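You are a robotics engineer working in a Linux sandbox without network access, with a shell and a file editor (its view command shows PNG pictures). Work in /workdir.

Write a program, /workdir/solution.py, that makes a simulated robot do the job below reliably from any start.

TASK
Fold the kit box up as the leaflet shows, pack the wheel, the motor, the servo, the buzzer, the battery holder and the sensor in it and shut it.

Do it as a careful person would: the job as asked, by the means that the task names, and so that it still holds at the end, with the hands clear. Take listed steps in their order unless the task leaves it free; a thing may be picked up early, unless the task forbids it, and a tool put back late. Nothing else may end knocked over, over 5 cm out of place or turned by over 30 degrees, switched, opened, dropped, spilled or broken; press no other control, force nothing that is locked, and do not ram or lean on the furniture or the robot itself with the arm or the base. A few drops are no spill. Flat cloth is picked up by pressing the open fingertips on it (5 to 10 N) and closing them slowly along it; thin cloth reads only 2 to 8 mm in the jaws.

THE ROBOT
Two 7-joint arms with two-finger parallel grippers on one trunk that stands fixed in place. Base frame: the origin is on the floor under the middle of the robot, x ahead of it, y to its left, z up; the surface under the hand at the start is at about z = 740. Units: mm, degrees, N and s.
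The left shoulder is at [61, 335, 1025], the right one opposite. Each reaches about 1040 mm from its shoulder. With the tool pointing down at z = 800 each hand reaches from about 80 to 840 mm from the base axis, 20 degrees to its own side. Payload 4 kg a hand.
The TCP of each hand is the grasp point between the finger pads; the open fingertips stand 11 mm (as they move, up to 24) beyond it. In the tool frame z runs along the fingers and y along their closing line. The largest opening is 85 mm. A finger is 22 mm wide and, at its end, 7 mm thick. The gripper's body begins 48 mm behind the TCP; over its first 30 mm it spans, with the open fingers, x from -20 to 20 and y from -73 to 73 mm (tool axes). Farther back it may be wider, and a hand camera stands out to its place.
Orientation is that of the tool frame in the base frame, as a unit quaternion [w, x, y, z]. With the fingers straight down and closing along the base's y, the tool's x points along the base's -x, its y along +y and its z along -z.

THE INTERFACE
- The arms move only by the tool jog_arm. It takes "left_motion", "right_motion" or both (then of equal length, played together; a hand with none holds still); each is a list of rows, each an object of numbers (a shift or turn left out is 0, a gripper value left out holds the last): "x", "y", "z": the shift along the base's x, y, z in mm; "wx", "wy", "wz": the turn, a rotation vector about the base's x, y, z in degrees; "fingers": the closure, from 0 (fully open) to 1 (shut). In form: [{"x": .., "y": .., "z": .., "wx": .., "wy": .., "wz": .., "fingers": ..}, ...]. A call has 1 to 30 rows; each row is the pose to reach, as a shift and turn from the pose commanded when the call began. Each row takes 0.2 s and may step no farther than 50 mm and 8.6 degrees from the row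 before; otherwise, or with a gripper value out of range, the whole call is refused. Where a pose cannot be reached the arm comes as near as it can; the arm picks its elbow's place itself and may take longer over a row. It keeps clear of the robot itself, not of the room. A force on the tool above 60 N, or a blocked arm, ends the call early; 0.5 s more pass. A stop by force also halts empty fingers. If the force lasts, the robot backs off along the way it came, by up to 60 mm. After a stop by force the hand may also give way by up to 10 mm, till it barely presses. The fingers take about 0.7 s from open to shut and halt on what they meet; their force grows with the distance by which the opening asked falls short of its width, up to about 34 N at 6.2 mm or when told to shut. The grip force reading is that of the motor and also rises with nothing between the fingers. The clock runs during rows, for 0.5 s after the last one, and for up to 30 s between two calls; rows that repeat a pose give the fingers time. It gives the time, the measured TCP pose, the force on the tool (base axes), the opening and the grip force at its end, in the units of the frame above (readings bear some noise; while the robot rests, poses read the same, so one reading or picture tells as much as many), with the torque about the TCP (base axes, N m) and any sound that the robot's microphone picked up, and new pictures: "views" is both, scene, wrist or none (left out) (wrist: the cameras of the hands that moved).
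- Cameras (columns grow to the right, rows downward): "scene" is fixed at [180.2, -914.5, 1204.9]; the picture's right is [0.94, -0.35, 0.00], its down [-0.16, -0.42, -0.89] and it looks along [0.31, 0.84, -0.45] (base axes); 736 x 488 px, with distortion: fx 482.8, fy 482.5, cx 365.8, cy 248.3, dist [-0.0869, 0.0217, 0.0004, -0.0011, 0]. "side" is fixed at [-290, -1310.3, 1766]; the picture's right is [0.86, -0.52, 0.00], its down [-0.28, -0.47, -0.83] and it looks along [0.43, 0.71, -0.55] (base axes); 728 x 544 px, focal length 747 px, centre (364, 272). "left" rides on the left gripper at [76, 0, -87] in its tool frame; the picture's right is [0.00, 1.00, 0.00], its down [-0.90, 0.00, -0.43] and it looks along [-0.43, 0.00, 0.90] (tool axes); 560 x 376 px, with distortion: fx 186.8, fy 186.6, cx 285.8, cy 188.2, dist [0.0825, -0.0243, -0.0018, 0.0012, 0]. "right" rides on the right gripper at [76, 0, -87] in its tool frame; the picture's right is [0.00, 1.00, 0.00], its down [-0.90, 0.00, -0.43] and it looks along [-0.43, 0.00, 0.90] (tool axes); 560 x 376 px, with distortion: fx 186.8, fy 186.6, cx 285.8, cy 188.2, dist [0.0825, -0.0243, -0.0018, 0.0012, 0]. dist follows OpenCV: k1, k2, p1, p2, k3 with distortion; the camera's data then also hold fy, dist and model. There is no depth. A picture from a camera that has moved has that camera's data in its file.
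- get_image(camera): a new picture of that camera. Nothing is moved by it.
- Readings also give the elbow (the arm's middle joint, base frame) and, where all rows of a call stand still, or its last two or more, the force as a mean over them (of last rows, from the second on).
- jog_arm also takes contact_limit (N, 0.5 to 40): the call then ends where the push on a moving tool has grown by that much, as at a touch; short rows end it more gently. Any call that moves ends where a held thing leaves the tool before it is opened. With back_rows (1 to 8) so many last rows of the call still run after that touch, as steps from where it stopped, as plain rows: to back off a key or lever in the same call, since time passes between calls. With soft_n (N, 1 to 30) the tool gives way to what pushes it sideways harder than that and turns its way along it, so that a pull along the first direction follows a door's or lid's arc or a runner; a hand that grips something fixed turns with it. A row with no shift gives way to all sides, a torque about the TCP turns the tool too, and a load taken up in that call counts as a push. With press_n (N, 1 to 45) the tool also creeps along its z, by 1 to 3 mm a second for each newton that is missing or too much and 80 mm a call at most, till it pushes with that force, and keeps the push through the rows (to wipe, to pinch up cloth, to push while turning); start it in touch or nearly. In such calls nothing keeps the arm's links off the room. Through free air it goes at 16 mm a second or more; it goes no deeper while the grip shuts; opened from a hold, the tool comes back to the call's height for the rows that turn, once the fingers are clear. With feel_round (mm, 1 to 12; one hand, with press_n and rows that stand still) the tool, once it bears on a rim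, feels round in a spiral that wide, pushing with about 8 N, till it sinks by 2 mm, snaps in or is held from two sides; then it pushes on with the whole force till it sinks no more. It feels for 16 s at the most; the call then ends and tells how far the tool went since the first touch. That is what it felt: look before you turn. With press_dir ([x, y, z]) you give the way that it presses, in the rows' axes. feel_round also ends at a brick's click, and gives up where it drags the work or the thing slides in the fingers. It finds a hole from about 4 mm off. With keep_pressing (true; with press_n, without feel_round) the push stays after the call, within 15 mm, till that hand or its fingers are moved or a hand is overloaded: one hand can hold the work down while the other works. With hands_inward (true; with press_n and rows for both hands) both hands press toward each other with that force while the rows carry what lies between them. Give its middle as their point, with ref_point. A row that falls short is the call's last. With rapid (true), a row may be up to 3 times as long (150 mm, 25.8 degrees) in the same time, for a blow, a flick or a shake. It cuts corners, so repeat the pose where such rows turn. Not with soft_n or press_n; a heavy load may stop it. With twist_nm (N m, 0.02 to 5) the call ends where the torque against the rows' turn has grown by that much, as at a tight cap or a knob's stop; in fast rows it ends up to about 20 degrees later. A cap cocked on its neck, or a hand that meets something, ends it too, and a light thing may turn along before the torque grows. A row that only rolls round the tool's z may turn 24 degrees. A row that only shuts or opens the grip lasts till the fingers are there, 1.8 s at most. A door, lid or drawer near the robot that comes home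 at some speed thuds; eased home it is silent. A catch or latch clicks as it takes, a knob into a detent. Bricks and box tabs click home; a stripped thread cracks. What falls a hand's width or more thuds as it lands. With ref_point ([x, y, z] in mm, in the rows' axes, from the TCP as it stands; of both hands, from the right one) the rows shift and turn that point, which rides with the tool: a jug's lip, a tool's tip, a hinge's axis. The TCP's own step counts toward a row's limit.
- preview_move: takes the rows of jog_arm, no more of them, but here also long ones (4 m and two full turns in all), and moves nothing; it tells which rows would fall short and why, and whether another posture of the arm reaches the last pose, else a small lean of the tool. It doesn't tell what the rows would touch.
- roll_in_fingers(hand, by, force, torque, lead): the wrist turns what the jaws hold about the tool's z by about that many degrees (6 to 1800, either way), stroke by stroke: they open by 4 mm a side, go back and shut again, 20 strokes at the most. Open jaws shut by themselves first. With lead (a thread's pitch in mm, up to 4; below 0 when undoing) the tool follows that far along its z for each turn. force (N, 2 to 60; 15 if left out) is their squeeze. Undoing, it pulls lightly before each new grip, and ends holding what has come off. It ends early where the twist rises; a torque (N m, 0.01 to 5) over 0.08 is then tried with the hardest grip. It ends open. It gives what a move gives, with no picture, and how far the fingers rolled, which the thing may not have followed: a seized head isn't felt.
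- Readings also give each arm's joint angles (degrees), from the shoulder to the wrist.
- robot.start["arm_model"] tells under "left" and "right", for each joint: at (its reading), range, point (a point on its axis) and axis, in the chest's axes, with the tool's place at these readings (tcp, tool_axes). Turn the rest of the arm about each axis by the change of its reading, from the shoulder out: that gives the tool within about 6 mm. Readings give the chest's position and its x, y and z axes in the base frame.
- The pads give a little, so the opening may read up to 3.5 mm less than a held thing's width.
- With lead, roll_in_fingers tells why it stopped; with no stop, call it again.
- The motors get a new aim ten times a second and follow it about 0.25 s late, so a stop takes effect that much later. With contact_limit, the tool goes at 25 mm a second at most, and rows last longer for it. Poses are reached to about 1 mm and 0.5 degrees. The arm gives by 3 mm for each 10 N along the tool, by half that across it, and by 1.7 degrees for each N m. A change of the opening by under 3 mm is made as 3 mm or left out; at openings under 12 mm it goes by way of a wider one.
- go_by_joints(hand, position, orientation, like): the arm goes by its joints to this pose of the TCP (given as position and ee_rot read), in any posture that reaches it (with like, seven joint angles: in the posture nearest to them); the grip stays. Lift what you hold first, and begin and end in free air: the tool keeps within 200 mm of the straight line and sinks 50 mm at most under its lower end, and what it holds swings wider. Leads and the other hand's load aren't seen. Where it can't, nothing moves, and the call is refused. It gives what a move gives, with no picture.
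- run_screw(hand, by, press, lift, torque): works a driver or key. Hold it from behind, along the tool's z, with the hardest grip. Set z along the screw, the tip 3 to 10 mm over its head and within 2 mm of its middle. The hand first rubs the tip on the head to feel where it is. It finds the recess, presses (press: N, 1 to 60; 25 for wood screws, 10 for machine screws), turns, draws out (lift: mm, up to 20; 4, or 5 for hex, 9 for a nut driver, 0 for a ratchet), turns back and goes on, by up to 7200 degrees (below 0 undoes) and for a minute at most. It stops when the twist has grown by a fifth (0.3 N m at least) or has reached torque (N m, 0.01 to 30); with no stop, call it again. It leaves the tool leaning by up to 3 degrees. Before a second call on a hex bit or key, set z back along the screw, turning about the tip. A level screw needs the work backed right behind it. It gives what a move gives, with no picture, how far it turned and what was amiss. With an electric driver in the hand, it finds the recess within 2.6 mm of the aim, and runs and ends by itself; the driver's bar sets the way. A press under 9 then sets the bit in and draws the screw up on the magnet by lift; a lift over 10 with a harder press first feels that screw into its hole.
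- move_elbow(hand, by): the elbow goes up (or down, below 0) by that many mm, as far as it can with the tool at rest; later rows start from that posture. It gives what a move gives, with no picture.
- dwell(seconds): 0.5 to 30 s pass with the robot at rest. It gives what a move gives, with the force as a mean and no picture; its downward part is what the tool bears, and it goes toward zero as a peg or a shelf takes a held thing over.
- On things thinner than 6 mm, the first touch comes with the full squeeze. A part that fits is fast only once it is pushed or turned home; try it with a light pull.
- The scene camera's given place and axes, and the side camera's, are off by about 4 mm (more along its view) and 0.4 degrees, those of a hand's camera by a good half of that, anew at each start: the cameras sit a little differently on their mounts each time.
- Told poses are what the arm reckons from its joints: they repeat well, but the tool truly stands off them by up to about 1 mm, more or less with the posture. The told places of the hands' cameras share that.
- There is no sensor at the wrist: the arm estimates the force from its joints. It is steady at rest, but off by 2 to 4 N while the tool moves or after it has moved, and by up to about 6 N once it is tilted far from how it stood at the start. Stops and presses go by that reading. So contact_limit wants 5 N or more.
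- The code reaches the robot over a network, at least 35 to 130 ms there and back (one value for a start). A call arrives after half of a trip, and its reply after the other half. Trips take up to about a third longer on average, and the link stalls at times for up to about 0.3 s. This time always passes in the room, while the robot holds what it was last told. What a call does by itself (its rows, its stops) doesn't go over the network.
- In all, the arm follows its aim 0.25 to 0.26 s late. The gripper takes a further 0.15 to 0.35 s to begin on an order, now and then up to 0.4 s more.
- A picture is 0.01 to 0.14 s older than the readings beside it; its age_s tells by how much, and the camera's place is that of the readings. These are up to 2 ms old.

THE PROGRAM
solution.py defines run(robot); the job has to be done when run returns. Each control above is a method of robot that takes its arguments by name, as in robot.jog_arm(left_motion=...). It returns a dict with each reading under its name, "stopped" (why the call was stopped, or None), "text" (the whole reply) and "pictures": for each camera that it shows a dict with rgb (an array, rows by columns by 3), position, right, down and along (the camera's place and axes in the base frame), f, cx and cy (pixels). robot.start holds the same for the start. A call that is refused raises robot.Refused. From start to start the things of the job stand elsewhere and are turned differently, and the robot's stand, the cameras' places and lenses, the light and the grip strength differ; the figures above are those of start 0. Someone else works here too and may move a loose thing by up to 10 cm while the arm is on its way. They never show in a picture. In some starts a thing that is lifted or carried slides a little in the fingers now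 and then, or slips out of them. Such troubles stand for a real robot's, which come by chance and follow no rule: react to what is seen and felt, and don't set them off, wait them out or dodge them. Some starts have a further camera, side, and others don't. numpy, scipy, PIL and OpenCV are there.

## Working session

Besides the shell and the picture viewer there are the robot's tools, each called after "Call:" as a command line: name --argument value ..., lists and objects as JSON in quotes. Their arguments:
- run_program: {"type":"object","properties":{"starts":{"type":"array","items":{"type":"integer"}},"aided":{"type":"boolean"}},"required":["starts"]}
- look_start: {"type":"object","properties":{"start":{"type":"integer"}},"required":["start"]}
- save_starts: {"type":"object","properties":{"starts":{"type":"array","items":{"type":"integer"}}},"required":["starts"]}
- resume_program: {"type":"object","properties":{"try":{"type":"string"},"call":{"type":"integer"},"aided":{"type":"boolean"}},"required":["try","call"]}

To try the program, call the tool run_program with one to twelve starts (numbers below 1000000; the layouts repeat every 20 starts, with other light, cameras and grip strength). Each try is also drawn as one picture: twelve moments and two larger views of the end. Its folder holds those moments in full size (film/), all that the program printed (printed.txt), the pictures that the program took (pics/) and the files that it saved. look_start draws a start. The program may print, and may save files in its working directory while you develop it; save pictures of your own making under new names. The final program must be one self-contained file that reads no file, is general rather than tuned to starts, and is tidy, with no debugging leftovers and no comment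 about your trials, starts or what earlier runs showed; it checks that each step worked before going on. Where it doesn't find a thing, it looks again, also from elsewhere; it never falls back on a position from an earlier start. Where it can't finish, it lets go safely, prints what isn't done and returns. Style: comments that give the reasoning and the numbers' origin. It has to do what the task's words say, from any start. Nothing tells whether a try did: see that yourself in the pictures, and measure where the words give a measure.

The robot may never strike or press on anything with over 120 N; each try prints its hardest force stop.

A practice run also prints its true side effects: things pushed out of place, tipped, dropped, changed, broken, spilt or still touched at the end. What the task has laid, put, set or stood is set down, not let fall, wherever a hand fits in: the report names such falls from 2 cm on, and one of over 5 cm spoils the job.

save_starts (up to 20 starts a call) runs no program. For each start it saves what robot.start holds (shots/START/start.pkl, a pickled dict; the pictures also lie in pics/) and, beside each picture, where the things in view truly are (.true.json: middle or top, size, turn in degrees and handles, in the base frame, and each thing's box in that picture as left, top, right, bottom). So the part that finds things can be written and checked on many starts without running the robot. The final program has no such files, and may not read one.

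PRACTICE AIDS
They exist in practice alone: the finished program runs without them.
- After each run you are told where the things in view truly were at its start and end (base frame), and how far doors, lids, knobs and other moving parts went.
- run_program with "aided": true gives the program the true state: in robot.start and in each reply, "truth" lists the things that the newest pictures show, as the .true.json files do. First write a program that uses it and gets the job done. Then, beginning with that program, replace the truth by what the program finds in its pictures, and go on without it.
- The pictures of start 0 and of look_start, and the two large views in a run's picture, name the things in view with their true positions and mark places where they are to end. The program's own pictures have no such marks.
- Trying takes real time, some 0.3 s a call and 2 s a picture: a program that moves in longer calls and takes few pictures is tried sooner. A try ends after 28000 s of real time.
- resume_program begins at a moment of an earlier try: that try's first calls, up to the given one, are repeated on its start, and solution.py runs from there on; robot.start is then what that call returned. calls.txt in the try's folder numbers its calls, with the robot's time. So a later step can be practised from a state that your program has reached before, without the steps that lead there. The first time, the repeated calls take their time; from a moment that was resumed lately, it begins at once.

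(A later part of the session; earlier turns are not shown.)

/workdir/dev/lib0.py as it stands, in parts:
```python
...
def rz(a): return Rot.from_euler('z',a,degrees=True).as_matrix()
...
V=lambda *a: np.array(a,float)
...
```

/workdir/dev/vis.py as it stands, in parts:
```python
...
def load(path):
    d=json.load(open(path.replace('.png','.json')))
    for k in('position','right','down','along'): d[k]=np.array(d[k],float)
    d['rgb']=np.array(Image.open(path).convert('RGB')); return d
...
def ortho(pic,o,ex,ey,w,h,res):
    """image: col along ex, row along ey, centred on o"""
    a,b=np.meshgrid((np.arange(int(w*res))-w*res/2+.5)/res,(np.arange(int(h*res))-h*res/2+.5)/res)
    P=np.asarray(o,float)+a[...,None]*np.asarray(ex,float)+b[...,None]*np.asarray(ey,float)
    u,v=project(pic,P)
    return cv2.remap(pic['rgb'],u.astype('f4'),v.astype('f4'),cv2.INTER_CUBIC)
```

```bash
cd /workdir; cat dev/lib1.py dev/lib2.py
```

```text
from scipy.spatial import cKDTree
Z=V(0,0,1)
def unit(v): return v/np.linalg.norm(v)
def sind(a): return np.sin(np.radians(a))
def cosd(a): return np.cos(np.radians(a))
def _box(x0,x1,y0,y1,z0,z1,d=8):
    g=[np.linspace(a,b,max(2,int(np.ceil(abs(b-a)/d))+1)) for a,b in((x0,x1),(y0,y1),(z0,z1))]
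    P=np.stack(np.meshgrid(*g,indexing='ij'),-1); m=np.ones(P.shape[:3],bool); m[1:-1,1:-1,1:-1]=False
    return P[m]
def _cyl(r,z0,z1,d=10):
    a=np.linspace(0,2*np.pi,int(2*np.pi*r/d),endpoint=False)
    return np.array([[r*np.cos(t),r*np.sin(t),z] for z in np.arange(z0,z1+1,d) for t in a])
def hand_pts(f):
    g=42.5*(1-f); tz=11.1+13.1*np.sqrt(f); w=63+12*(1-f)
    P=[_box(-19.5,19.5,-w,w,-78,-62),_cyl(38,-140,-65),_cyl(46,-330,-140),_box(-56,-32,-20,20,-121,-83),_box(37,98,-25,25,-115,-82),_box(37,85,-45,45,-170,-140)]
    for s in(-1,1):
        P.append(_box(-11,11,s*g,s*(g+7),tz-6,tz,5)); P.append(_box(-11,11,s*g,s*(g+13),tz-36,tz-6,5))
        for t in np.linspace(0,1,8):
            z=(tz-42)*(1-t)-62*t; P.append(_box(-13.5-4*t,13.5+4*t,s*g*(1-t),s*((g+28)*(1-t)+w*t),z,z+.1))
    return np.vstack(P)
_HP={}
def HP(f):
    k=round(f*4)/4
    if k not in _HP: P=hand_pts(k); _HP[k]=(P,cKDTree(P))
    return _HP[k]
def hand_gap(a,b):
    P=(HP(a[2])[0]@a[1].T+a[0]-b[0])@b[1]
    return min(99,HP(b[2])[1].query(P,distance_upper_bound=100)[0].min())
class Abort(Exception): pass
_go=Bot.go
def go(s,left=None,right=None,allow=False,**kw):
    if not hasattr(s,'f'): s.f={h:float(np.clip(1-s.last[h+'_finger_gap']/85,0,1)) for h in('left','right')}
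    cur={h:(*s.cmd[h],s.f[h]) for h in s.cmd}; W={h:w for h,w in(('left',left),('right',right)) if w}; m=99
    for i in range(len(next(iter(W.values())))):
        nx=dict(cur)
        for h in W: w=W[h][i]; nx[h]=(w[0],w[1],w[2] if len(w)>2 else cur[h][2])
        k=int(max(np.linalg.norm(nx[h][0]-cur[h][0])/25+np.degrees(Rot.from_matrix(nx[h][1]@cur[h][1].T).magnitude())/10 for h in W))+1
        for j in range(1,k+1):
            I=[(cur[h][0]+(nx[h][0]-cur[h][0])*j/k,Rot.from_rotvec(Rot.from_matrix(nx[h][1]@cur[h][1].T).as_rotvec()*j/k).as_matrix()@cur[h][1],min(nx[h][2],cur[h][2])) for h in cur]
            m=min(m,hand_gap(*I))
        cur=nx
    if m<25: log('  hands gap',round(m))
    if m<8: raise Abort('hands too close')
    s.f={h:cur[h][2] for h in cur}
    r=_go(s,left=left,right=right,**kw)
    if r['stopped'] and not allow and 'contact_limit' not in kw: raise Abort('stopped')
    return r
Bot.go=go
def tipz(f): return 24.2 if f==1 else 11.1
def hold(b,h,P,R,force,f=1,jump=False,want=V(0,0,0),high=80):
    d=tipz(f)
    if jump: b.jump(h,tip(P+Z*150,R,d),R)
    b.go(**{h:[(tip(P+Z*high,R,d),R,f),(tip(P+Z*8,R,d),R,f)]})
    b.go(**{h:[(b.cmd[h][0],R)]*6},press_n=force,keep_pressing=True,press_dir=[0,0,-1])
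    bias(b,h,force,want); bias(b,h,force,want)
def bias(b,h,force,want):
    F=V(*b.last[h+'_ft_force'])-want; F[2]=0
    b.go(**{h:[(b.cmd[h][0]+F*.45,b.cmd[h][1])]*3},press_n=force,keep_pressing=True,press_dir=[0,0,-1]); st(b,'hold',(h,))
def rake(A,Bp,n,cam_out,beta=0):
    x0=n if cam_out else -n
    y=unit(A-Bp); y=y*np.sign(y@np.cross(-Z,x0))
    z=-(cosd(beta)*Z+sind(beta)*n); z=unit(z-y*(y@z)); x=np.cross(y,z)
    R=np.c_[x,y,z]
    return (A+Bp)/2-R@V(-11 if cam_out else 11,0,11.1),R,0
def main(f):
    def run(robot):
        b=Bot(robot)
        try: f(b)
        except Abort as e: log('ABORT',e)
    return run
def tipz(f):
    s0=sind(-5.8); return 24.2-57.15*(np.sqrt(1-s0*s0)-np.sqrt(1-(s0+42.5*(1-f)/57.15)**2))
def rake(A,Bp,n,cam_out,beta=0,f=0):
    x0=n if cam_out else -n
    y=unit(A-Bp); y=y*np.sign(y@np.cross(-Z,x0))
    z=-(cosd(beta)*Z+sind(beta)*n); z=unit(z-y*(y@z)); x=np.cross(y,z)
    R=np.c_[x,y,z]
    return (A+Bp)/2-R@V(-11 if cam_out else 11,0,tipz(f)),R,f
class Flap:
    """o: point on the table under the hinge, n: outward, t: along (A side)"""
    def __init__(s,b,h,o,n,t,cam_out,f=0):
        s.b,s.h,s.o,s.n,s.t,s.co,s.f=b,h,o,n,t,cam_out,f
    def g(s,ua,za,ub=None,zb=None,beta=0):
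        if ub is None: ub,zb=ua,za
        w=42.5*(1-s.f)+3.5
        return rake(s.o+s.n*ua+Z*za+s.t*w,s.o+s.n*ub+Z*zb-s.t*w,s.n,s.co,beta,s.f)
    def go(s,w,tag=None,**kw):
        s.b.go(**{s.h:w},**kw)
        if tag is not None: st(s.b,tag,(s.h,))
    def ratchet(s,E,pre,up=9,high=90):
        g=s.g
        s.go([g(E+5,high,E+10,high),g(E+5,8,E+10,8)])
        s.go([g(E+4,-.5,E+9,-.5),g(E-pre,-.5,E-pre+5,-.5)],'pre',step=5)
        s.go([g(E-pre,up,E-pre+5,-.5)],'liftA',step=3)
        s.go([g(E-pre,up,E-pre,-.5),g(E-pre+5,up,E-pre,-.5),g(E-pre+5,-.5,E-pre,-.5),g(E-pre,-.5)],'both',step=2.5)
    def up(s,L):
        s.ratchet(L,7); w=[]
        for a in [15,25,35,50,70,90]:
            x=L*cosd(a)+1.5*sind(a); z=1.5+L*sind(a)-1.5*cosd(a)
            m=np.interp(a,[10,35,50,90],[7,8,11,14]); p=np.interp(a,[10,25,50,90],[7,6,3,2])
            w.append(s.g(x-p,z-m))
        s.go(w,'up',step=6); s.go([s.g(L+3,22)])
    def crease(s,L,a,shift,dwell=5):
        s.f=1; s.o=s.o+s.t*shift; r=L-10
        arc=lambda a: s.g(r*cosd(a)+1.5*sind(a),1.5+r*sind(a)-1.5*cosd(a))
        s.go([s.g(L+3,22),s.g(L-15,24)]+[arc(x) for x in list(np.arange(90,a,12))+[a]],step=12)
        s.go([s.b.cmd[s.h]]*int(dwell*5),'crease')
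        s.go([arc(x) for x in np.arange(a-15,70,-15)]+[s.g(L-10,35),s.g(L,100)],'rel',step=25)
def ear(b,h,s,e,az,peak,dwell=4,high=100):
    c,B=frame(b.last); R=B@cam(az); Rl=cam(az)
    def P(ph,z=28,gap=0):
        d=V(-s*sind(ph),e*cosd(ph),0); m=V(s*cosd(ph),e*sind(ph),0)
        q=V(s*100,e*88.5,z)+42*d+m*(1.5+gap+11*abs(m@Rl[:,0])+13*abs(m@Rl[:,1]))
        return tip(c+B@q,R),R,1
    b.go(**{h:[P(0,high,12),P(0,28,12)]})
    b.go(**{h:[P(a) for a in list(np.arange(0,peak,15))+[peak]]},step=15)
    b.go(**{h:[b.cmd[h]]*int(dwell*5)}); st(b,'ear',(h,))
    b.go(**{h:[P(a) for a in np.arange(peak-20,60,-20)]+[P(65),P(65,high)]},step=25); st(b,' rel',())
def chain(t1,ps,r,a=40,pO=0,pI=0):
    d=lambda t: V(cosd(t),sind(t)); m=lambda t: V(sind(t),-cosd(t))
    H=V(91.5,1.5); K2=H+53.5*d(t1)+6.5*d(t1+ps/2)
    return H+a*d(t1)+(1.5-pO)*m(t1), K2+r*d(t1+ps)+(1.5-pI)*m(t1+ps)
def front_up(b,h='left'):
    c,B=frame(b.last); F=Flap(b,h,c,B[:,1],B[:,0],False)
    F.ratchet(203,5,12)
    for t in (6,12,20,30,42):
        ps=np.interp(t,[0,12,42],[0,17,43]); e=chain(t,ps,51)[1]
        F.go([F.g(e[0]-3,e[1]-11,beta=t/2)],('f',t),step=8)
    F.go([F.g(110,62,beta=25),F.g(97,42,beta=25),F.g(92,40,beta=25)],'fw',step=8)
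    F.go([b.cmd[h]]*20,'fw')
    F.go([F.g(150,40,beta=25),F.g(190,70,beta=25)],'rel',step=20)
def jaws(b,c,B,O,I):
    y=unit(I-O); z=V(-y[1],y[0]); g=np.linalg.norm(I-O); f=1-g/85
    y3=B@V(0,*y); z3=B@V(0,*z); R=np.c_[np.cross(y3,z3),y3,z3]
    return c+B@V(0,*((O+I)/2-z*tipz(f))),R,f
def front_roll(b,h='left'):
    c,B=frame(b.last); R_=(h,)
    J=lambda O,I: jaws(b,c,B,V(*O),V(*I))
    dv=50*V(-cosd(45),sind(45))
    b.go(left=[(b.cmd[h][0]+Z*60,b.cmd[h][1])]); b.jump(h,*J(V(215,120),V(215,120)+dv)[:2])
    b.go(left=[J(V(215,100),V(215,100)+dv),J(V(212,38),V(212,38)+dv)]); log(b.last['left_elbow'])
    for y in (170,140,115,91): b.go(left=[J(V(y,41),V(y,41)+dv)],step=10); st(b,('in',y),R_)
    for ps in (70,85,100,115):
        b.go(left=[J(*chain(90,ps,41,40 if ps<110 else 36,2,2))],astep=4); st(b,('ps',ps),R_)
    for g,z in((40,32),(30,27),(20,24),(12,22)):
        b.go(left=[J((92,z),(92-g,z))]*2,step=4); st(b,('g',g),R_)
    p,R,f=J((93,22),(83,22))
    b.go(left=[(p,R,1)]*10); st(b,'pinch',R_)
    b.go(left=[(p,R,.6)]*5); st(b,'open',R_)
    b.go(left=[(p+Z*100,R,.6)]); st(b,'up',R_)
def lift(b,h,d=110): b.go(**{h:[(b.cmd[h][0]+Z*d,b.cmd[h][1])]})
def unhold(b,h,d=60):
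    p,R=b.cmd[h]; e=b.pose(h)[0]-p; e[2]=0
    b.go(**{h:[(p+Z*15+e*.5,R),(p+Z*30+e,R),(p+Z*d+e,R)]}); b.cmd[h]=b.pose(h)
def ear(b,h,s,e,peak,dwell=4,high=100):
    c,B=frame(b.last); R=B@cam(90)
    def P(ph,z=24,off=0,gap=55):
        d=V(-sind(ph),cosd(ph)); m=V(cosd(ph),sind(ph))
        q=V(np.interp(ph,[100,140],[100,96]),88.5)+42*d+m*(1.5+off+6.5*abs(m[0])+11*abs(m[1]))
        xi=q[0]+6.5
        if gap is None: gap=97.5-xi
        f=1-gap/85
        return tip(c+B@V(s*(xi+gap/2),e*q[1],z),R,tipz(f)),R,f
    b.go(**{h:[P(-30,high,8),P(-30,24,8)]})
    b.go(**{h:[P(a) for a in np.arange(-15,126,15)]+[P(130,gap=45)]},step=15)
    b.go(**{h:[P(a,gap=None) for a in(135,140,(140+peak)/2,peak)]},step=6)
    b.go(**{h:[b.cmd[h]]*int(dwell*5)}); st(b,'ear',(h,))
    b.go(**{h:[P(140,gap=40),P(135,gap=50),P(120),P(100),P(80),P(80,high)]},step=12); st(b,' rel',())
```

```bash
cd /workdir; cat dev/lib3.py dev/lib4.py
```

```text
def allang(b,tag,cams=('scene','right','left')):
    T={}
    for k in cams: T.update(things(b.r.get_image(camera=k)))
    log(tag,ang({'truth':list(T.values())}).replace('.0','').replace(', ',','))
def inner_pt(th,ps,r,tau,push=0,wt=None):
    d=lambda t: V(cosd(t),sind(t)); m=lambda t: V(sind(t),-cosd(t))
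    K2=V(91.5,1.5)+53.5*d(th)+6.5*d(th+(ps/2 if wt is None else wt)); a=th+ps
    y=V(-cosd(tau),sind(tau)); z=V(-y[1],y[0])
    off=max(-(q@m(a)) for q in(0*y,7*y,13*y-6*z))
    return K2+r*d(a)+(1.5+off-push)*m(a)
def side(b,s,a=163):
    c,B=frame(b.last); F=Flap(b,'right',c+B@V(s*96,-20,0),B@V(s,0,0),B[:,1],s<0)
    F.up(52.5); F.crease(52.5,a,-15)
def front_roll(b,h='left'):
    c,B=frame(b.last); R_=(h,)
    J=lambda O,I: jaws(b,c,B,V(*O),V(*I))
    dv=50*V(-cosd(45),sind(45)); JI=lambda I: J(V(*I)-dv,I)
    b.go(left=[(b.cmd[h][0]+Z*60,b.cmd[h][1])]); b.jump(h,*JI((190,150))[:2])
    b.go(left=[JI((190,130)),JI((190,70))])
    for th,ps in((52,2),(66,4),(80,8),(90,20),(90,40),(90,60),(90,80)):
        I=inner_pt(th,ps,35,45,1,max(ps/2,ps-13))
        b.go(left=[JI(I)],step=8); st(b,('in',th,ps,I.round().tolist()),R_)
    for ps in (95,110,125,140):
        O=V(92,36 if ps<110 else 30); I=inner_pt(90,ps,36,0,2,min(90,ps-13))
        b.go(left=[J(O,I)],astep=4); st(b,('ps',ps),R_)
    for g,z in((30,25),(20,24),(12,22)):
        b.go(left=[J((93,z),(93-g,z))]*2,step=4); st(b,('g',g),R_)
    p,R,f=J((93,22),(83,22))
    b.go(left=[(p,R,1)]*10); st(b,'pinch',R_); allang(b,'pinched')
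    b.go(left=[(p,R,.6)]*5); st(b,'open',R_)
    b.go(left=[(p+Z*100,R,.6)]); st(b,'up',R_); allang(b,'end')
def earz(b):
    T=things(b.last); return [T[k]['centre'][2]-740 for k in('kit box left front ear','kit box right front ear') if k in T]
def front_crease(b,h='left'):
    c,B=frame(b.last); R_=(h,)
    def G(th,ps,f,r=46.7,comp=0):
        d=lambda t: V(cosd(t),sind(t)); a=th+ps
        p=V(91.5,1.5)+(53.5-comp)*d(th)+6.5*d(th+max(ps/2,ps-10))+r*d(a)
        return c+B@V(0,*p),B@rx(a-90)@cam(0),f
    b.go(left=[(b.cmd[h][0]+Z*60,b.cmd[h][1])]); b.jump(h,*G(50,0,0,110)[:2])
    b.go(left=[G(50,0,.4,110),G(50,0,.4)]); b.go(left=[G(50,0,1)]); st(b,'grip',R_)
    for th,ps,cp in((50,15,4),(50,30,5),(45,50,4),(30,75,3),(18,100,2),(8,118,2)):
        b.go(left=[G(th,ps,1,comp=cp)],astep=4,step=10); st(b,(th,ps),R_)
    b.go(left=[b.cmd[h]]*20); st(b,'dwell',R_)
    b.go(left=[G(20,65,1)],astep=4,step=10); st(b,'back',R_)
    b.go(left=[G(20,65,.4)]); b.go(left=[G(20,65,.4,100)]); st(b,'free',R_)
def front_roll(b,h='left'):
    c,B=frame(b.last); R_=(h,)
    J=lambda O,I: jaws(b,c,B,V(*O),V(*I))
    dv=50*V(-cosd(45),sind(45)); JI=lambda I: J(V(*I)-dv,I)
    b.go(left=[JI((190,130)),JI((185,60))])
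    for th,ps in((30,64),(45,68),(60,74),(72,82),(80,90)):
        I=inner_pt(th,ps,35,45,1,ps-6)
        b.go(left=[JI(I)],step=8); st(b,('in',th,ps,I.round().tolist()),R_)
    for ps in (100,112,125,140):
        O=V(93.5,36 if ps<110 else 30); I=inner_pt(90,ps,36,0,2,90)
        b.go(left=[J(O,I)],astep=4); st(b,('ps',ps,earz(b)),R_)
    for g,z in((30,25),(20,24),(12,22)):
        b.go(left=[J((93,z),(93-g,z))]*2,step=4); st(b,('g',g,earz(b)),R_)
    p,R,f=J((93,22),(83,22))
    b.go(left=[(p,R,1)]*10); st(b,'pinch',R_)
    b.go(left=[(p,R,.6)]*5); st(b,'open',R_)
    b.go(left=[(p+Z*100,R,.6)]); st(b,'up',R_)
def front_crease(b,h='left',deep=3.5):
    c,B=frame(b.last); R_=(h,)
    def G(th,ps,f,out=0):
        d=lambda t: V(cosd(t),sind(t)); a=th+ps
        p=V(91.5,1.5)+53.5*d(th)+(6.5-deep+24.2+out)*d(a)
        return c+B@V(0,*p),B@rx(a-90)@cam(0),f
    b.go(left=[(b.cmd[h][0]+Z*60,b.cmd[h][1])]); b.jump(h,*G(50,0,0,90)[:2])
    b.go(left=[G(50,0,.5,90),G(50,0,.5)]); b.go(left=[G(50,0,1)]); st(b,'grip',R_)
    for th,ps in((48,15),(45,30),(40,50),(30,75),(20,95),(15,108)):
        b.go(left=[G(th,ps,1)],astep=4,step=10); st(b,(th,ps),R_)
    b.go(left=[b.cmd[h]]*20); st(b,'dwell',R_)
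    b.go(left=[G(25,60,1)],astep=4,step=10); st(b,'back',R_)
    b.go(left=[G(25,60,.6)]); b.go(left=[G(25,60,.6,80)]); st(b,'free',R_)
def back_up(b,h='right'):
    c,B=frame(b.last); F=Flap(b,h,c,-B[:,1],B[:,0],False)
    F.ratchet(360,5,12)
    def G(t,be,m,p):
        e=V(92+267.5*cosd(t),1.5+267.5*sind(t)); q=e+m*V(-sind(be),-cosd(be))+p*V(-cosd(be),sind(be))
        return F.g(q[0],q[1],beta=be)
    for t,be,m,p in((3,5,10,4),(6,15,11,3),(10,25,13,2),(20,25,15,1),(35,25,18,0),(50,20,20,0),(65,15,22,0),(80,10,22,0),(90,0,22,0),(100,0,22,0)):
        F.go([G(t,be,m,p)],('b',t),step=12)
    F.go([b.cmd[h]]*20,'bw')
    F.go([G(t,10,22,0) for t in(80,60,45,35)]+[G(35,10,22,-30)],'rel',step=30)
def flap_fold(b,h='right'):
    c,B=frame(b.last); R_=(h,)
    def G(la,a,f,out=0):
        d=lambda t: V(0,-cosd(t),sind(t))
        return c+B@(V(0,-92,1.5)+226*d(la)+(40+out)*d(la+a)),B@rx(90-la-a)@cam(180),f
    p,R=b.cmd[h]; b.go(right=[(p+B@V(0,-30,80),R)]); b.jump(h,*G(40,0,0,70)[:2])
    b.go(right=[G(40,0,.1,70),G(40,0,.1)]); b.go(right=[G(40,0,1)]); st(b,'grip',R_)
    for la,a in((36,25),(26,60),(12,100),(0,135)):
        b.go(right=[G(la,a,1)],astep=4,step=15); st(b,(la,a),R_)
    b.go(right=[b.cmd[h]]*20); st(b,'dwell',R_)
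    b.go(right=[G(0,80,1)],astep=5,step=10); st(b,'back',R_)
def wing(b,s,a=162):
    c,B=frame(b.last); F=Flap(b,'right',c+B@V(s*92,-246,0),B@V(s,0,0),B[:,1],s<0,.35)
    F.up(43.5); F.crease(43.5,a,0)
def margin(b,h,poses):
    A=b.arm[h]; q=np.array([30,40,0,90,0,50,0.]); m=999; q0=None
    for P in poses:
        q1,e=A.ik(P[0],P[1],q)
        if q0 is not None: q1=q+(q1-q+180)%360-180
        q=q0=q1
        m=min(m,(q-A.rng[:,0]).min(),(A.rng[:,1]-q).min(),-999 if e>.01 else 999)
    return m
dd=lambda t: V(0,-cosd(t),sind(t))
mm=lambda t: V(0,sind(t),cosd(t))
X=V(1,0,0)
def lidpose(b):
    T={}
    for k in('scene','right','left'):
        T.update(things(b.r.get_image(camera=k)))
        if 'kit box lid' in T and 'kit box back wall' in T: break
    log('lid',ang({'truth':list(T.values())}))
    return T['kit box back wall']['now'],T['kit box lid']['now']
def hold_top(b,h='left',force=30,tilt=35,jump=True):
    c,B=frame(b.last); R=B@rx(-tilt)@cam(90)
    P=c+B@V(0,87,56)-R@V(11,0,0)
    hold(b,h,P,R,force,f=0,jump=jump,high=60)
def back_up(b,h='right',top=58):
    c,B=frame(b.last); F=Flap(b,h,c,-B[:,1],B[:,0],False)
    F.ratchet(360,5,12)
    def G(t,be,m,p):
        e=V(92+267.5*cosd(t),1.5+267.5*sind(t)); q=e+m*V(-sind(be),-cosd(be))+p*V(-cosd(be),sind(be))
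        return F.g(q[0],q[1],beta=be)
    def K(g,u,be):
        q=V(0,-92,54.5)+u*dd(90+g)-1.5*mm(90+g); return F.g(-q[1],q[2],beta=be)
    for t,be,m,p in((3,5,10,4),(6,15,11,3),(10,25,13,2),(20,25,15,1),(35,25,18,0),(50,20,20,0),(65,15,22,0),(80,10,22,0)):
        F.go([G(t,be,m,p)],('b',t) if t in(6,20,80) else None,step=12)
    W=[(0,190,10),(15,185,20),(30,165,28),(45,140,28),(top,125,25)]
    for w in W: F.go([K(*w)],('k',w[0]),step=15)
    F.go([b.cmd[h]]*20,'bw')
    F.go([K(*w) for w in W[-2::-1]]+[G(t,10,22,0) for t in(80,70,60)]+[G(60,10,-40,-30)],'rel',step=35)
def wing(b,s,be,ga,peak=125,h='right',tilt=15):
    c,B=frame(b.last); la=be+ga; o=V(s*92,-92,1.5)+53*dd(be)
    def G(a,f,k,out=0):
        rad=s*cosd(a)*X+sind(a)*mm(la); z=-(cosd(tilt)*dd(la)+sind(tilt)*rad); x=k*(cosd(tilt)*rad-sind(tilt)*dd(la))
        return c+B@(o+28*rad+133*dd(la)-z*(24.2+out)),B@np.c_[x,np.cross(z,x),z],f
    M={k:margin(b,h,[G(a,1,k) for a in(0,40,80,peak)]) for k in(1,-1)}; k=max(M,key=M.get); log('wing',s,M)
    b.jump(h,*G(0,0,k,90)[:2])
    b.go(**{h:[G(0,0,k,90),G(0,0,k)]}); b.go(**{h:[G(0,1,k)]}); st(b,'grip',(h,))
    for a in(45,90,peak): b.go(**{h:[G(a,1,k)]},step=15); st(b,a,(h,))
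    b.go(**{h:[b.cmd[h]]*20}); st(b,'dwell',(h,))
    rest=.65*(peak-12)
    b.go(**{h:[G(rest,1,k)]}); b.go(**{h:[G(rest,.7,k)]}); b.go(**{h:[G(rest,.7,k,100)]}); st(b,'free',(h,))
def lidpose(b):
    T=things(b.last)
    for k in('scene','right','left'):
        if 'kit box lid flap' in T and 'kit box' in T: break
        T.update(things(b.r.get_image(camera=k)))
    r={'truth':list(T.values())}; c,B=frame(r); F=T['kit box lid flap']
    q=(V(*F['centre'])-c)@B-V(0,-92,1.5); q=V(-q[1],q[2]); e=V(173+21*cosd(F['now']),21*sind(F['now'])); L=np.linalg.norm(e); D=np.linalg.norm(q)
    g=np.degrees(np.arccos(np.clip((D*D-53**2-L*L)/(2*53*L),-1,1)))
    be=np.degrees(np.arctan2(q[1],q[0])-np.arctan2(L*sind(g),53+L*cosd(g))); ga=g-np.degrees(np.arctan2(e[1],e[0]))
    log('lid',round(be,1),round(ga,1),ang(r))
    return be,ga
def wing(b,s,be,ga,peak=125,h='right'):
    c,B=frame(b.last); la=be+ga; o=V(s*92,-92,1.5)+53*dd(be)
    def G(a,f,k,out=0):
        k,tilt=k
        rad=s*cosd(a)*X+sind(a)*mm(la); z=-(cosd(tilt)*dd(la)+sind(tilt)*rad); x=k*(cosd(tilt)*rad-sind(tilt)*dd(la))
        return c+B@(o+29*rad+131*dd(la)-z*24.2+out*dd(la)),B@np.c_[x,np.cross(z,x),z],f
    M={(k,t):round(margin(b,h,[G(0,0,(k,t),70)]+[G(a,1,(k,t)) for a in(0,40,80,peak)]+[G(75,0,(k,t),100)])) for k in(1,-1) for t in (15,8,0)}
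    k=max(M,key=lambda k:min(M[k],20)+k[1]*.01); log('wing',s,M,k)
    b.jump(h,*G(0,0,k,70)[:2])
    b.go(**{h:[G(0,0,k,70),G(0,0,k)]}); b.go(**{h:[G(0,1,k)]}); st(b,'grip',(h,))
    for a in(45,90,peak): b.go(**{h:[G(a,1,k)]},step=15); st(b,a,(h,))
    b.go(**{h:[b.cmd[h]]*20}); st(b,'dwell',(h,))
    rest=.65*(peak-12)
    b.go(**{h:[G(rest,1,k)]}); b.go(**{h:[G(rest,.7,k)]}); b.go(**{h:[G(rest,.7,k,100)]}); st(b,'free',(h,))
def flap_fold(b,be,ga,h='right'):
    c,B=frame(b.last); R_=(h,)
    def G(be,ga,a,f,out=0):
        la=be+ga
        return c+B@(V(0,-92,1.5)+53*dd(be)+173*dd(la)+(42+out)*dd(la+a)),B@rx(90-la-a)@cam(180),f
    b.jump(h,*G(be,ga,0,0,45)[:2])
    b.go(right=[G(be,ga,0,0,45),G(be,ga,0,0,-5)]); b.go(right=[G(be,ga,0,1)]); st(b,'grip',R_)
    for w in((35,28,25),(20,25,60),(8,20,92),(2,15,118)):
        b.go(right=[G(*w,1)],astep=5,step=20); st(b,w,R_)
    b.go(right=[b.cmd[h]]*20); st(b,'dwell',R_)
    b.go(right=[G(15,22,85,1),G(42,24,68,1)],astep=5,step=20); st(b,'back',R_)
    b.go(right=[b.cmd[h]]*10)
    b.go(right=[G(25,24,68,1)]); b.go(right=[G(25,24,68,.5)]); b.go(right=[G(25,24,68,.5,50)]); st(b,'free',R_)
def flap_pinch(b,be,ga,peak=163,h='right'):
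    c,B=frame(b.last); R_=(h,); la=be+ga
    H=V(0,-92,1.5)+53*dd(be)+173*dd(la)
    def J(a,gap=0,u=22,r=33):
        O=H-u*dd(la)-(1.5+gap)*mm(la); I=H+r*dd(la+a)-(1.5+gap)*mm(la+a)
        return jaws(b,c,B,I[1:],O[1:])
    def K(w): return (w[0],w[1],w[2])
    return J
def lid_over(b,h='right',top=55):
    c,B=frame(b.last); F=Flap(b,h,c,-B[:,1],B[:,0],False)
    def G(t,be,m,p):
        e=V(92+223*cosd(t),1.5+223*sind(t)); q=e+m*V(-sind(be),-cosd(be))+p*V(-cosd(be),sind(be))
        return F.g(q[0],q[1],beta=be)
    b.jump(h,*G(40,20,-30,-50)[:2])
    F.go([G(40,20,-30,-50),G(25,25,10,-20),G(25,25,18,0)])
    for t,be,m,p in((35,25,18,0),(50,20,20,0),(65,15,22,0),(80,10,22,0),(95,10,22,0)):
        F.go([G(t,be,m,p)],('b',t) if t in(50,95) else None,step=15)
    for w in [(20,150,20),(32,140,28),(45,130,28),(top,125,25)]: F.go([lidK(F,*w)],('k',w[0]),step=15)
    return F
def lidK(F,g,u,be):
    q=V(0,-92,54.5)+u*dd(90+g)-1.5*mm(90+g); return F.g(-q[1],q[2],beta=be)
def lid_over(b,h='right',top=55):
    c,B=frame(b.last); F=Flap(b,h,c,-B[:,1],B[:,0],False)
    def G(t,be,m,p):
        e=V(92+223*cosd(t),1.5+223*sind(t)); q=e+m*V(-sind(be),-cosd(be))+p*V(-cosd(be),sind(be))
        return F.g(q[0],q[1],beta=be)
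    lift(b,h,80); b.jump(h,*F.g(350,220,beta=20)[:2]); st(b,'jumped')
    F.go([F.g(350,220,beta=20),F.g(350,40,beta=25),G(15,25,18,0)],'low')
    for t,be,m,p in((25,25,18,0),(35,25,18,0),(50,20,20,0),(65,15,22,0),(80,10,22,0),(95,10,22,0)):
        F.go([G(t,be,m,p)],('b',t) if t in(50,95) else None,step=15)
    for w in [(20,150,20),(32,140,28),(45,130,28),(top,125,25)]: F.go([lidK(F,*w)],('k',w[0]),step=15)
    return F
def wing_pinch(b,s,be,ga,peak=160,h='right',jump=True):
    c,B=frame(b.last); la=be+ga; o=V(s*92,-92,1.5)+53*dd(be); ep=s*X; eq=mm(la); eu=dd(la)
    def G(p,q,clear,k,u=131):
        sg=np.interp(p,[-35,26],[28,10]); z=-(cosd(sg)*eu+sind(sg)*ep); x=cosd(sg)*ep-sind(sg)*eu
        g=q+1.5+clear; f=1-g/85
        return c+B@(o+p*ep+(q-g/2)*eq+u*eu+11*x-z*tipz(f)),B@np.c_[k*x,np.cross(z,k*x),z],f
    A=lambda a,k,cl=0: G(36*cosd(a)+1.5*sind(a),36*sind(a)-1.5*cosd(a),cl,k)
    M={k:round(margin(b,h,[G(28,28,12,k,200),G(28,28,12,k),A(peak,k),G(28,40,12,k,220)])) for k in(1,-1)}; k=max(M,key=M.get); log('pinch',s,M)
    if jump: b.jump(h,*G(28,28,12,k,210)[:2])
    b.go(**{h:[G(28,28,12,k,210),G(28,28,12,k)]})
    for w in (G(5,28,10,k),G(-8,28,2,k),A(128,k),A(145,k),A(peak,k)):
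        b.go(**{h:[w]},step=10); st(b,'p',(h,))
    b.go(**{h:[b.cmd[h]]*20}); st(b,'dwell',(h,))
    b.go(**{h:[A(128,k),G(-5,32,5,k),G(22,32,12,k),G(22,32,12,k,220)]},step=20); st(b,'free',(h,))
def flap_pre(b,be,ga,h='right'):
    c,B=frame(b.last); R_=(h,)
    def G(be,ga,a,f,out=0):
        la=be+ga
        return c+B@(V(0,-92,1.5)+53*dd(be)+173*dd(la)+(42+out)*dd(la+a)),B@rx(90-la-a)@cam(180),f
    b.jump(h,*G(be,ga,0,0,45)[:2])
    b.go(right=[G(be,ga,0,0,45),G(be,ga,0,0,-5)]); b.go(right=[G(be,ga,0,1)]); st(b,'grip',R_)
    for w in((35,28,30),(22,26,70),(10,22,106)):
        b.go(right=[G(*w,1)],astep=6,step=20); st(b,w,R_)
    b.go(right=[b.cmd[h]]*18); st(b,'dwell',R_)
    b.go(right=[G(25,26,80,1),G(44,28,60,1)],astep=5,step=20); st(b,'back',R_)
    b.go(right=[b.cmd[h]]*10)
    b.go(right=[G(30,28,60,1)]); b.go(right=[G(30,28,60,.4)]); b.go(right=[G(30,28,60,.4,50)]); st(b,'free',R_)
def flap_pinch(b,peak=165,h='right'):
    c,B=frame(b.last); R_=(h,)
    def J(be,ga,tau,ell,g,back=0):
        la=be+ga; O=V(0,-92,1.5)+53*dd(be)+(173-ell)*dd(la)-(1.5+back)*mm(la)
        z=-dd(la-tau); y=mm(la-tau); f=1-g/85
        return c+B@(O+y*g/2-z*tipz(f)),B@np.c_[np.cross(y,z),y,z],f
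    def A(a,tau,be=52,ga=38):
        g=(42*sind(a)+10*sind(tau)+3)/cosd(tau); return J(be,ga,tau,-42*cosd(a)+10*cosd(tau)+g*sind(tau),g)
    log('margin',margin(b,h,[J(30,28,0,-60,85,25),J(30,28,5,35,85,25),J(52,38,48,40,85),A(165,0)]))
    b.jump(h,*J(30,28,0,-60,85,25)[:2])
    b.go(right=[J(30,28,0,-60,85,25),J(30,28,5,35,85,25)]); st(b,'around',R_)
    b.go(right=[J(40,32,25,38,85),J(52,38,48,42,85)],step=15); st(b,'up',R_)
    for a,tau in((60,48),(75,44),(90,38),(110,28),(130,16),(150,6),(peak,0)):
        b.go(right=[A(a,tau)],step=8); st(b,a,R_)
    b.go(right=[b.cmd[h]]*20); st(b,'dwell',R_)
    b.go(right=[A(140,5),A(115,10),J(52,38,10,30,75),J(42,30,5,30,85,10),J(42,30,5,-50,85,10)],step=20); st(b,'free',R_)
def close_lid(b):
    c,B=frame(b.last)
    def pose(P,de,g,corner):
        y=-mm(de); z=-dd(de); f=1-g/85
        return c+B@(P+y*(g/2+corner[0])-z*(tipz(f)-corner[1])),B@np.c_[np.cross(y,z),y,z],f
    def edge(t,de,m,off=0): return pose(V(0,-92,1.5)+220*dd(t)-off*mm(de),de,0,(13,m))
    def on(be,ga,u): return V(0,-92,1.5)+53*dd(be)+u*dd(be+ga)-1.5*mm(be+ga)
    def push(be,ga,u,de,g=0):
        ps=be+ga-de; k=max(((0,0),(7,0),(13,6)),key=lambda k:k[0]*cosd(ps)-k[1]*sind(ps))
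        return pose(on(be,ga,u),de,g,k)
    def strad(ga,u=60): return jaws(b,c,B,on(90,ga,u)[1:],V(-94.5,44))
    def tuck(y,z,tilt=48):
        R=B@rx(-tilt)@cam(90); return c+B@V(0,y,z)-R@V(-11,0,11.1),R,0
    def R_(w,tag,**k): b.go(right=w,**k); st(b,tag,('right',))
    lift(b,'right',40); b.jump('right',*pose(V(0,-360,200),60,0,(13,0))[:2])
    R_([pose(V(0,-360,200),60,0,(13,0)),pose(V(0,-360,30),60,0,(13,0)),edge(10,60,15)],'low')
    R_([edge(t,de,18) for t,de in((25,60),(40,60),(55,60),(70,58),(85,55))],'up',step=20)
    R_([push(60,38,120,52),push(62,36,45,50)],'down',step=20)
    for w in((75,32,45,52),(90,30,45,58),(90,42,50,62),(90,50,55,66,40),(90,62,60,68,80)): R_([push(*w)],w,step=10)
    R_([strad(66)],'strad',step=10)
    p,R=b.pose('left'); e=B@V(0,1,0); p0=b.cmd['left'][0]; d=p-p0
    b.go(left=[(p0+Z*8,R),(p0+Z*15+d*V(.5,.5,0),R),(p0+Z*22+d*V(1,1,0),R)]); b.cmd['left']=b.pose('left'); st(b,'unheld')
    log('lifted',b.pose('left')[0]-p)
    b.go(left=[tuck(125,80),tuck(120,92)]); st(b,'out')
    R_([strad(72.5)],72.5); allang(b,'at',('scene','left'))
    b.go(left=[tuck(100,88),tuck(79.5,76)],step=6); st(b,'tuck')
    b.go(left=[tuck(80,74)],right=[strad(81)],step=3); st(b,'in')
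    b.go(left=[tuck(115,95)]); st(b,'back')
    R_([strad(90,66)],90,step=3); allang(b,'shut',('scene','left'))
    R=B@rx(-25)@cam(90); T=lambda z:(c+B@V(0,72,z)-R@V(11,0,11.1),R,0)
    b.go(left=[T(100),T(66)])
    for z in(58,54,50): b.go(left=[T(z)]*4); st(b,('press',z))
    b.go(left=[T(120)]); st(b,'off')
    p,R,f=strad(90,66); b.go(right=[(p+B@V(0,-6,0),R,f),(p+B@V(0,-30,80),R,f)])
    b.last=b.r.dwell(seconds=8); allang(b,'end')
```

```bash
cd /workdir; for f in e12 e16 e19 e20 e23 e24 e25; do echo "## $f"; cat dev/$f.py; done; cat dev/vis.py; cat runs/045_start0/log.txt | cut -c1-250; ls runs/045_start0/pics | head -80
```

```text
## e12
@main
def run(b):
    c,B=frame(b.last); W=lambda x,y,z: c+B@V(x,y,z)
    b.jump('right',tip(W(-160,-20,200),B@DOWN),B@DOWN)
    hold(b,'left',W(0,50,3),B@rx(-30)@cam(0),35,jump=True,want=B@V(4,0,0))
    side(b,-1,155)
    b.go(right=[(tip(W(x,-140,120),B@DOWN),B@DOWN) for x in(-150,160)])
    bias(b,'left',35,B@V(-4,0,0));bias(b,'left',35,B@V(-4,0,0))
    side(b,1)
    ear(b,'right',1,-1,148); ear(b,'right',-1,-1,148)
    R=B@rx(30)@cam(180)
    b.go(right=[(tip(W(-60,-200,130),B@cam(90)),B@cam(90))]); b.jump('right',tip(W(0,-170,150),R),R)
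    unhold(b,'left',100)
    b.go(left=[(tip(W(0,150,110),B@cam(0)),B@cam(0))])
    hold(b,'right',W(0,-45,3),R,30)
    ear(b,'left',1,1,148); ear(b,'left',-1,1,148)
    b.jump('left',tip(W(0,210,130),B@cam(-90)),B@cam(-90))
    allang(b,'ears'); front_up(b); front_roll(b)
## e16
@main
def run(b):
    c,B=frame(b.last); h='left'; R_=(h,)
    def snd(): 
        t=b.last['text']; log('   keys',[k for k in b.last if not k.startswith(('left_','right_'))], [l for l in t.split('\n') if 'sound' in l or 'click' in l])
    for g,z in((40,10),(40,5),(24,5),(18,5),(12,5),(9,5)):
        p,R,f=jaws(b,c,B,V(93,z),V(93-g,z))
        b.go(left=[(p,R,f if g>12 else 1)]*4); st(b,(g,z,b.last['left_finger_force']),R_); snd()
    b.go(left=[(p,R,.6)]*5); st(b,'open',R_)
    b.go(left=[(p+Z*70,R,.6)]); st(b,'up',R_)
    T=lambda z:(tip(c+B@V(0,86,z),R),R,1)
    b.go(left=[T(75)]*4)
    for z in (56,53,50,47,44,70):
        b.go(left=[T(z)]*6); st(b,z,R_); snd()
    b.last=b.r.dwell(seconds=5); st(b,'end',R_)
## e19
@main
def run(b):
    c,B=frame(b.last); W=lambda x,y,z: c+B@V(x,y,z)
    p,R=b.pose('right'); b.cmd['right']=(p-Z*10,R)
    unhold(b,'right',110)
    b.go(right=[(tip(W(0,-200,130),R),R)])
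    R=B@cam(90); b.jump('right',tip(W(0,-360,110),R),R)
    hold_top(b)
    back_up(b)
    be,ga=lidpose(b)
    wing(b,1,be,ga)
    be,ga=lidpose(b)
    wing(b,-1,be,ga)
    lidpose(b)
## e20
@main
def run(b):
    p,R=b.cmd['right']; b.go(right=[(p+Z*60,R)])
    be,ga=lidpose(b)
    wing(b,1,be,ga)
    be,ga=lidpose(b)
    wing(b,-1,be,ga)
    lidpose(b)
## e23
@main
def run(b):
    wing_pinch(b,-1,44,28)
    wing_pinch(b,1,44,28)
    flap_pre(b,44,28)
    lidpose(b)
    flap_pinch(b)
    lidpose(b)
## e24
@main
def run(b):
    p,R=b.pose('left'); b.cmd['left']=(p-Z*10,R); unhold(b,'left',50); st(b,'un')
    hold_top(b,tilt=48,force=25,jump=False)
    close_lid(b)
## e25
@main
def run(b):
    import time
    c,B=frame(b.last); W=lambda x,y,z: c+B@V(x,y,z); T=things(b.last); t0=time.time()
    def shot(h):
        r=b.r.get_image(camera=h); T.update(things(r))
    for az in(180,90,0,-90):
        b.go(right=[(W(0,-110,170),cam(az))],step=48,astep=8.5); b.go(right=[b.cmd['right']]); shot('right')
    b.go(right=[(W(0,-330,250),cam(-90))],step=48)
    for az in(-180,-90,0,90):
        b.go(left=[(W(0,50,170),cam(az))],step=48,astep=8.5); b.go(left=[b.cmd['left']]); shot('left')
    G=[V(*T[k]['centre']) for k in('wheel','motor','servo','buzzer','battery holder','sensor')]; m=np.mean(G,0)
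    for az in(90,0):
        b.go(left=[(m+Z*130,cam(az))],step=48,astep=8.5); b.go(left=[b.cmd['left']]); shot('left')
    for g in G[:3]:
        b.go(left=[(g+Z*60,cam(-90))],step=48,astep=8.5); b.go(left=[b.cmd['left']]); shot('left')
    b.go(left=[(m+Z*200,cam(-180))],step=48,astep=8.5); b.go(left=[b.cmd['left']]); shot('left')
    json.dump(T,open('T.json','w')); log(t0,time.time(),list(T))
import numpy as np, cv2, json
from PIL import Image
def load(path):
    d=json.load(open(path.replace('.png','.json')))
    for k in('position','right','down','along'): d[k]=np.array(d[k],float)
    d['rgb']=np.array(Image.open(path).convert('RGB')); return d
def project(pic,P):
    P=np.asarray(P,float)-pic['position']
    z=P@pic['along']; x=P@pic['right']/z; y=P@pic['down']/z
    k1,k2,p1,p2,k3=pic.get('dist',[0]*5)
    r2=x*x+y*y; s=1+k1*r2+k2*r2**2+k3*r2**3
    xd=x*s+2*p1*x*y+p2*(r2+2*x*x); yd=y*s+p1*(r2+2*y*y)+2*p2*x*y
    u=pic['f']*xd+pic['cx']; v=pic.get('fy',pic['f'])*yd+pic['cy']
    bad=(z<=0)|(r2>3.3)
    return np.where(bad,-1e4,u),np.where(bad,-1e4,v)
def ortho(pic,o,ex,ey,w,h,res):
    """image: col along ex, row along ey, centred on o"""
    a,b=np.meshgrid((np.arange(int(w*res))-w*res/2+.5)/res,(np.arange(int(h*res))-h*res/2+.5)/res)
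    P=np.asarray(o,float)+a[...,None]*np.asarray(ex,float)+b[...,None]*np.asarray(ey,float)
    u,v=project(pic,P)
    return cv2.remap(pic['rgb'],u.astype('f4'),v.astype('f4'),cv2.INTER_CUBIC)
  NOTE left hand out of reach, approached as far as the arm can : row 10 (row 10: joint 6, 7 at its end (1 is at the shoulder); short by 18.0 mm and 0.0 degrees)
  NOTE left hand out of reach, approached as far as the arm can : row 1 (row 1: joint 6, 7 at its end (1 is at the shoulder); short by 6.0 mm and 8.0 degrees)
1798339331.8170078 1798339364.3597174 ['kit box', 'wheel', 'kit box inside', 'motor', 'servo', 'buzzer', 'battery holder', 'sensor', 'kit box right front ear', 'kit box front wall', 'kit box wall top', 'goods board', 'kit box right side', 'kit box in
000_left.json
000_left.png
000_right.json
000_right.png
000_scene.json
000_scene.png
000_side.json
000_side.png
003_right.json
003_right.png
007_right.json
007_right.png
010_right.json
010_right.png
014_right.json
014_right.png
019_left.json
019_left.png
022_left.json
022_left.png
026_left.json
026_left.png
029_left.json
029_left.png
033_left.json
033_left.png
037_left.json
037_left.png
040_left.json
040_left.png
044_left.json
044_left.png
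047_left.json
047_left.png
051_left.json
051_left.png
```

View /workdir/start0/pics/000_scene.png

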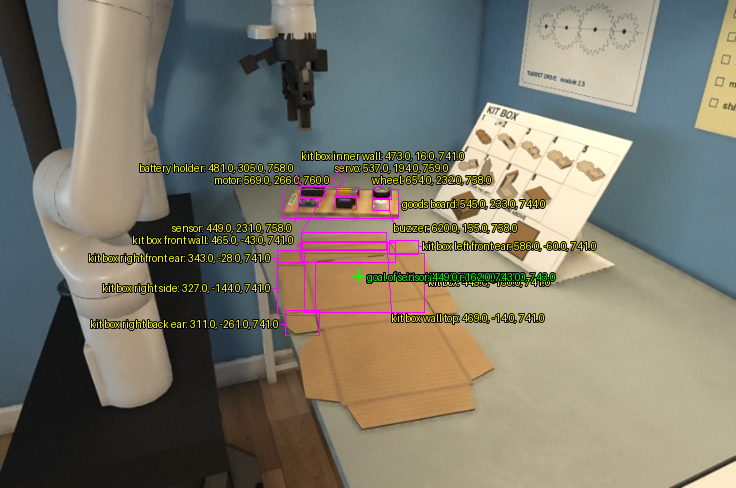

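```bash
cd /workdir; cat > dev/mont.py <<'E'
import sys,numpy as np
from PIL import Image,ImageDraw
out,cols,sc=sys.argv[1],int(sys.argv[2]),float(sys.argv[3]); fs=sys.argv[4:]
ims=[Image.open(f).convert('RGB') for f in fs]
w=int(max(i.width for i in ims)*sc); h=int(max(i.height for i in ims)*sc)
M=Image.new('RGB',(w*cols,h*((len(ims)+cols-1)//cols)))
for k,(i,f) in enumerate(zip(ims,fs)):
    i=i.resize((int(i.width*sc),int(i.height*sc)),Image.LANCZOS); ImageDraw.Draw(i).text((3,3),f.replace('runs/','').replace('pics/','')[-28:],fill=(255,0,255)); M.paste(i,(k%cols*w,k//cols*h))
M.save(out)
E
P=runs/045_start0/pics; python3 dev/mont.py v/m.png 3 1 $P/000_right.png $P/003_right.png $P/007_right.png $P/010_right.png $P/019_left.png $P/022_left.png $P/033_left.png $P/040_left.png $P/044_left.png
```

```text
(no output)
```

View /workdir/v/m.png

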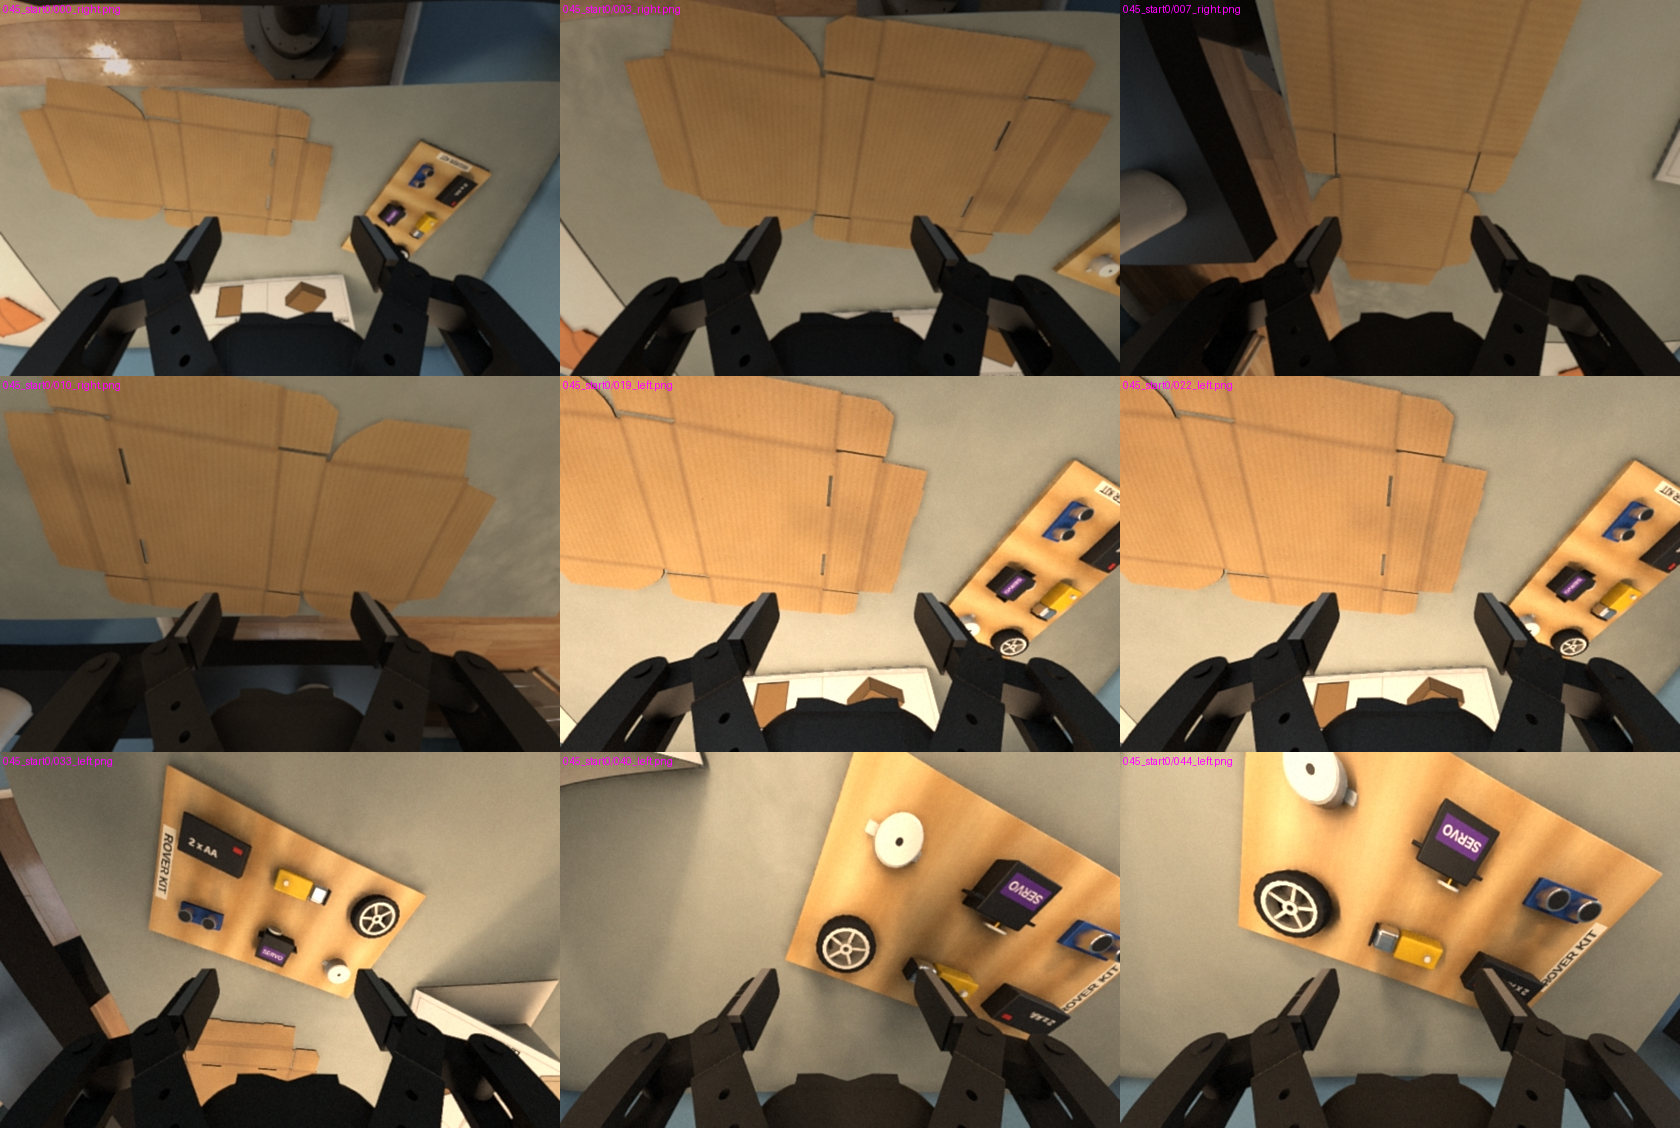

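```bash
cd /workdir; cat > dev/o1.py <<'E'
import sys; sys.path.insert(0,'dev')
from vis import *
from lib0 import rz,V
import glob
S=sys.argv[1]; T=json.load(open(f'runs/045_start{S}/T.json')); c=V(*T['kit box']['centre']); c[2]=743; B=rz(T['kit box']['yaw']-180)
print(T['kit box'])
fs=sorted(glob.glob(f'runs/045_start{S}/pics/0[01]*_right.png'))
ims=[]
for f in [fs[1],fs[3]]:
    im=ortho(load(f),c+B@V(0,-75,0),B[:,1],B[:,0],600,330,2.6)
    im=cv2.normalize(im,None,0,255,cv2.NORM_MINMAX)
    for y in range(-350,226,50): x=int((y+375)*2.6); cv2.line(im,(x,0),(x,12),(255,0,255),1); cv2.putText(im,str(y),(x,24),0,.4,(255,0,255))
    for y in range(-150,151,50): x=int((y+165)*2.6); cv2.line(im,(0,x),(12,x),(255,0,255),1); cv2.putText(im,str(y),(14,x),0,.4,(255,0,255))
    ims.append(im)
Image.fromarray(np.vstack(ims)).save('v/o.png')
E
python3 dev/o1.py 2
```

```text
{'name': 'kit box', 'centre': [467.0, -45.0, 741.0], 'size': [193.0, 183.0, 3.0], 'yaw': 165.0, 'tilt': 0, 'foot_top_z': [740.0, 743.0]}
```

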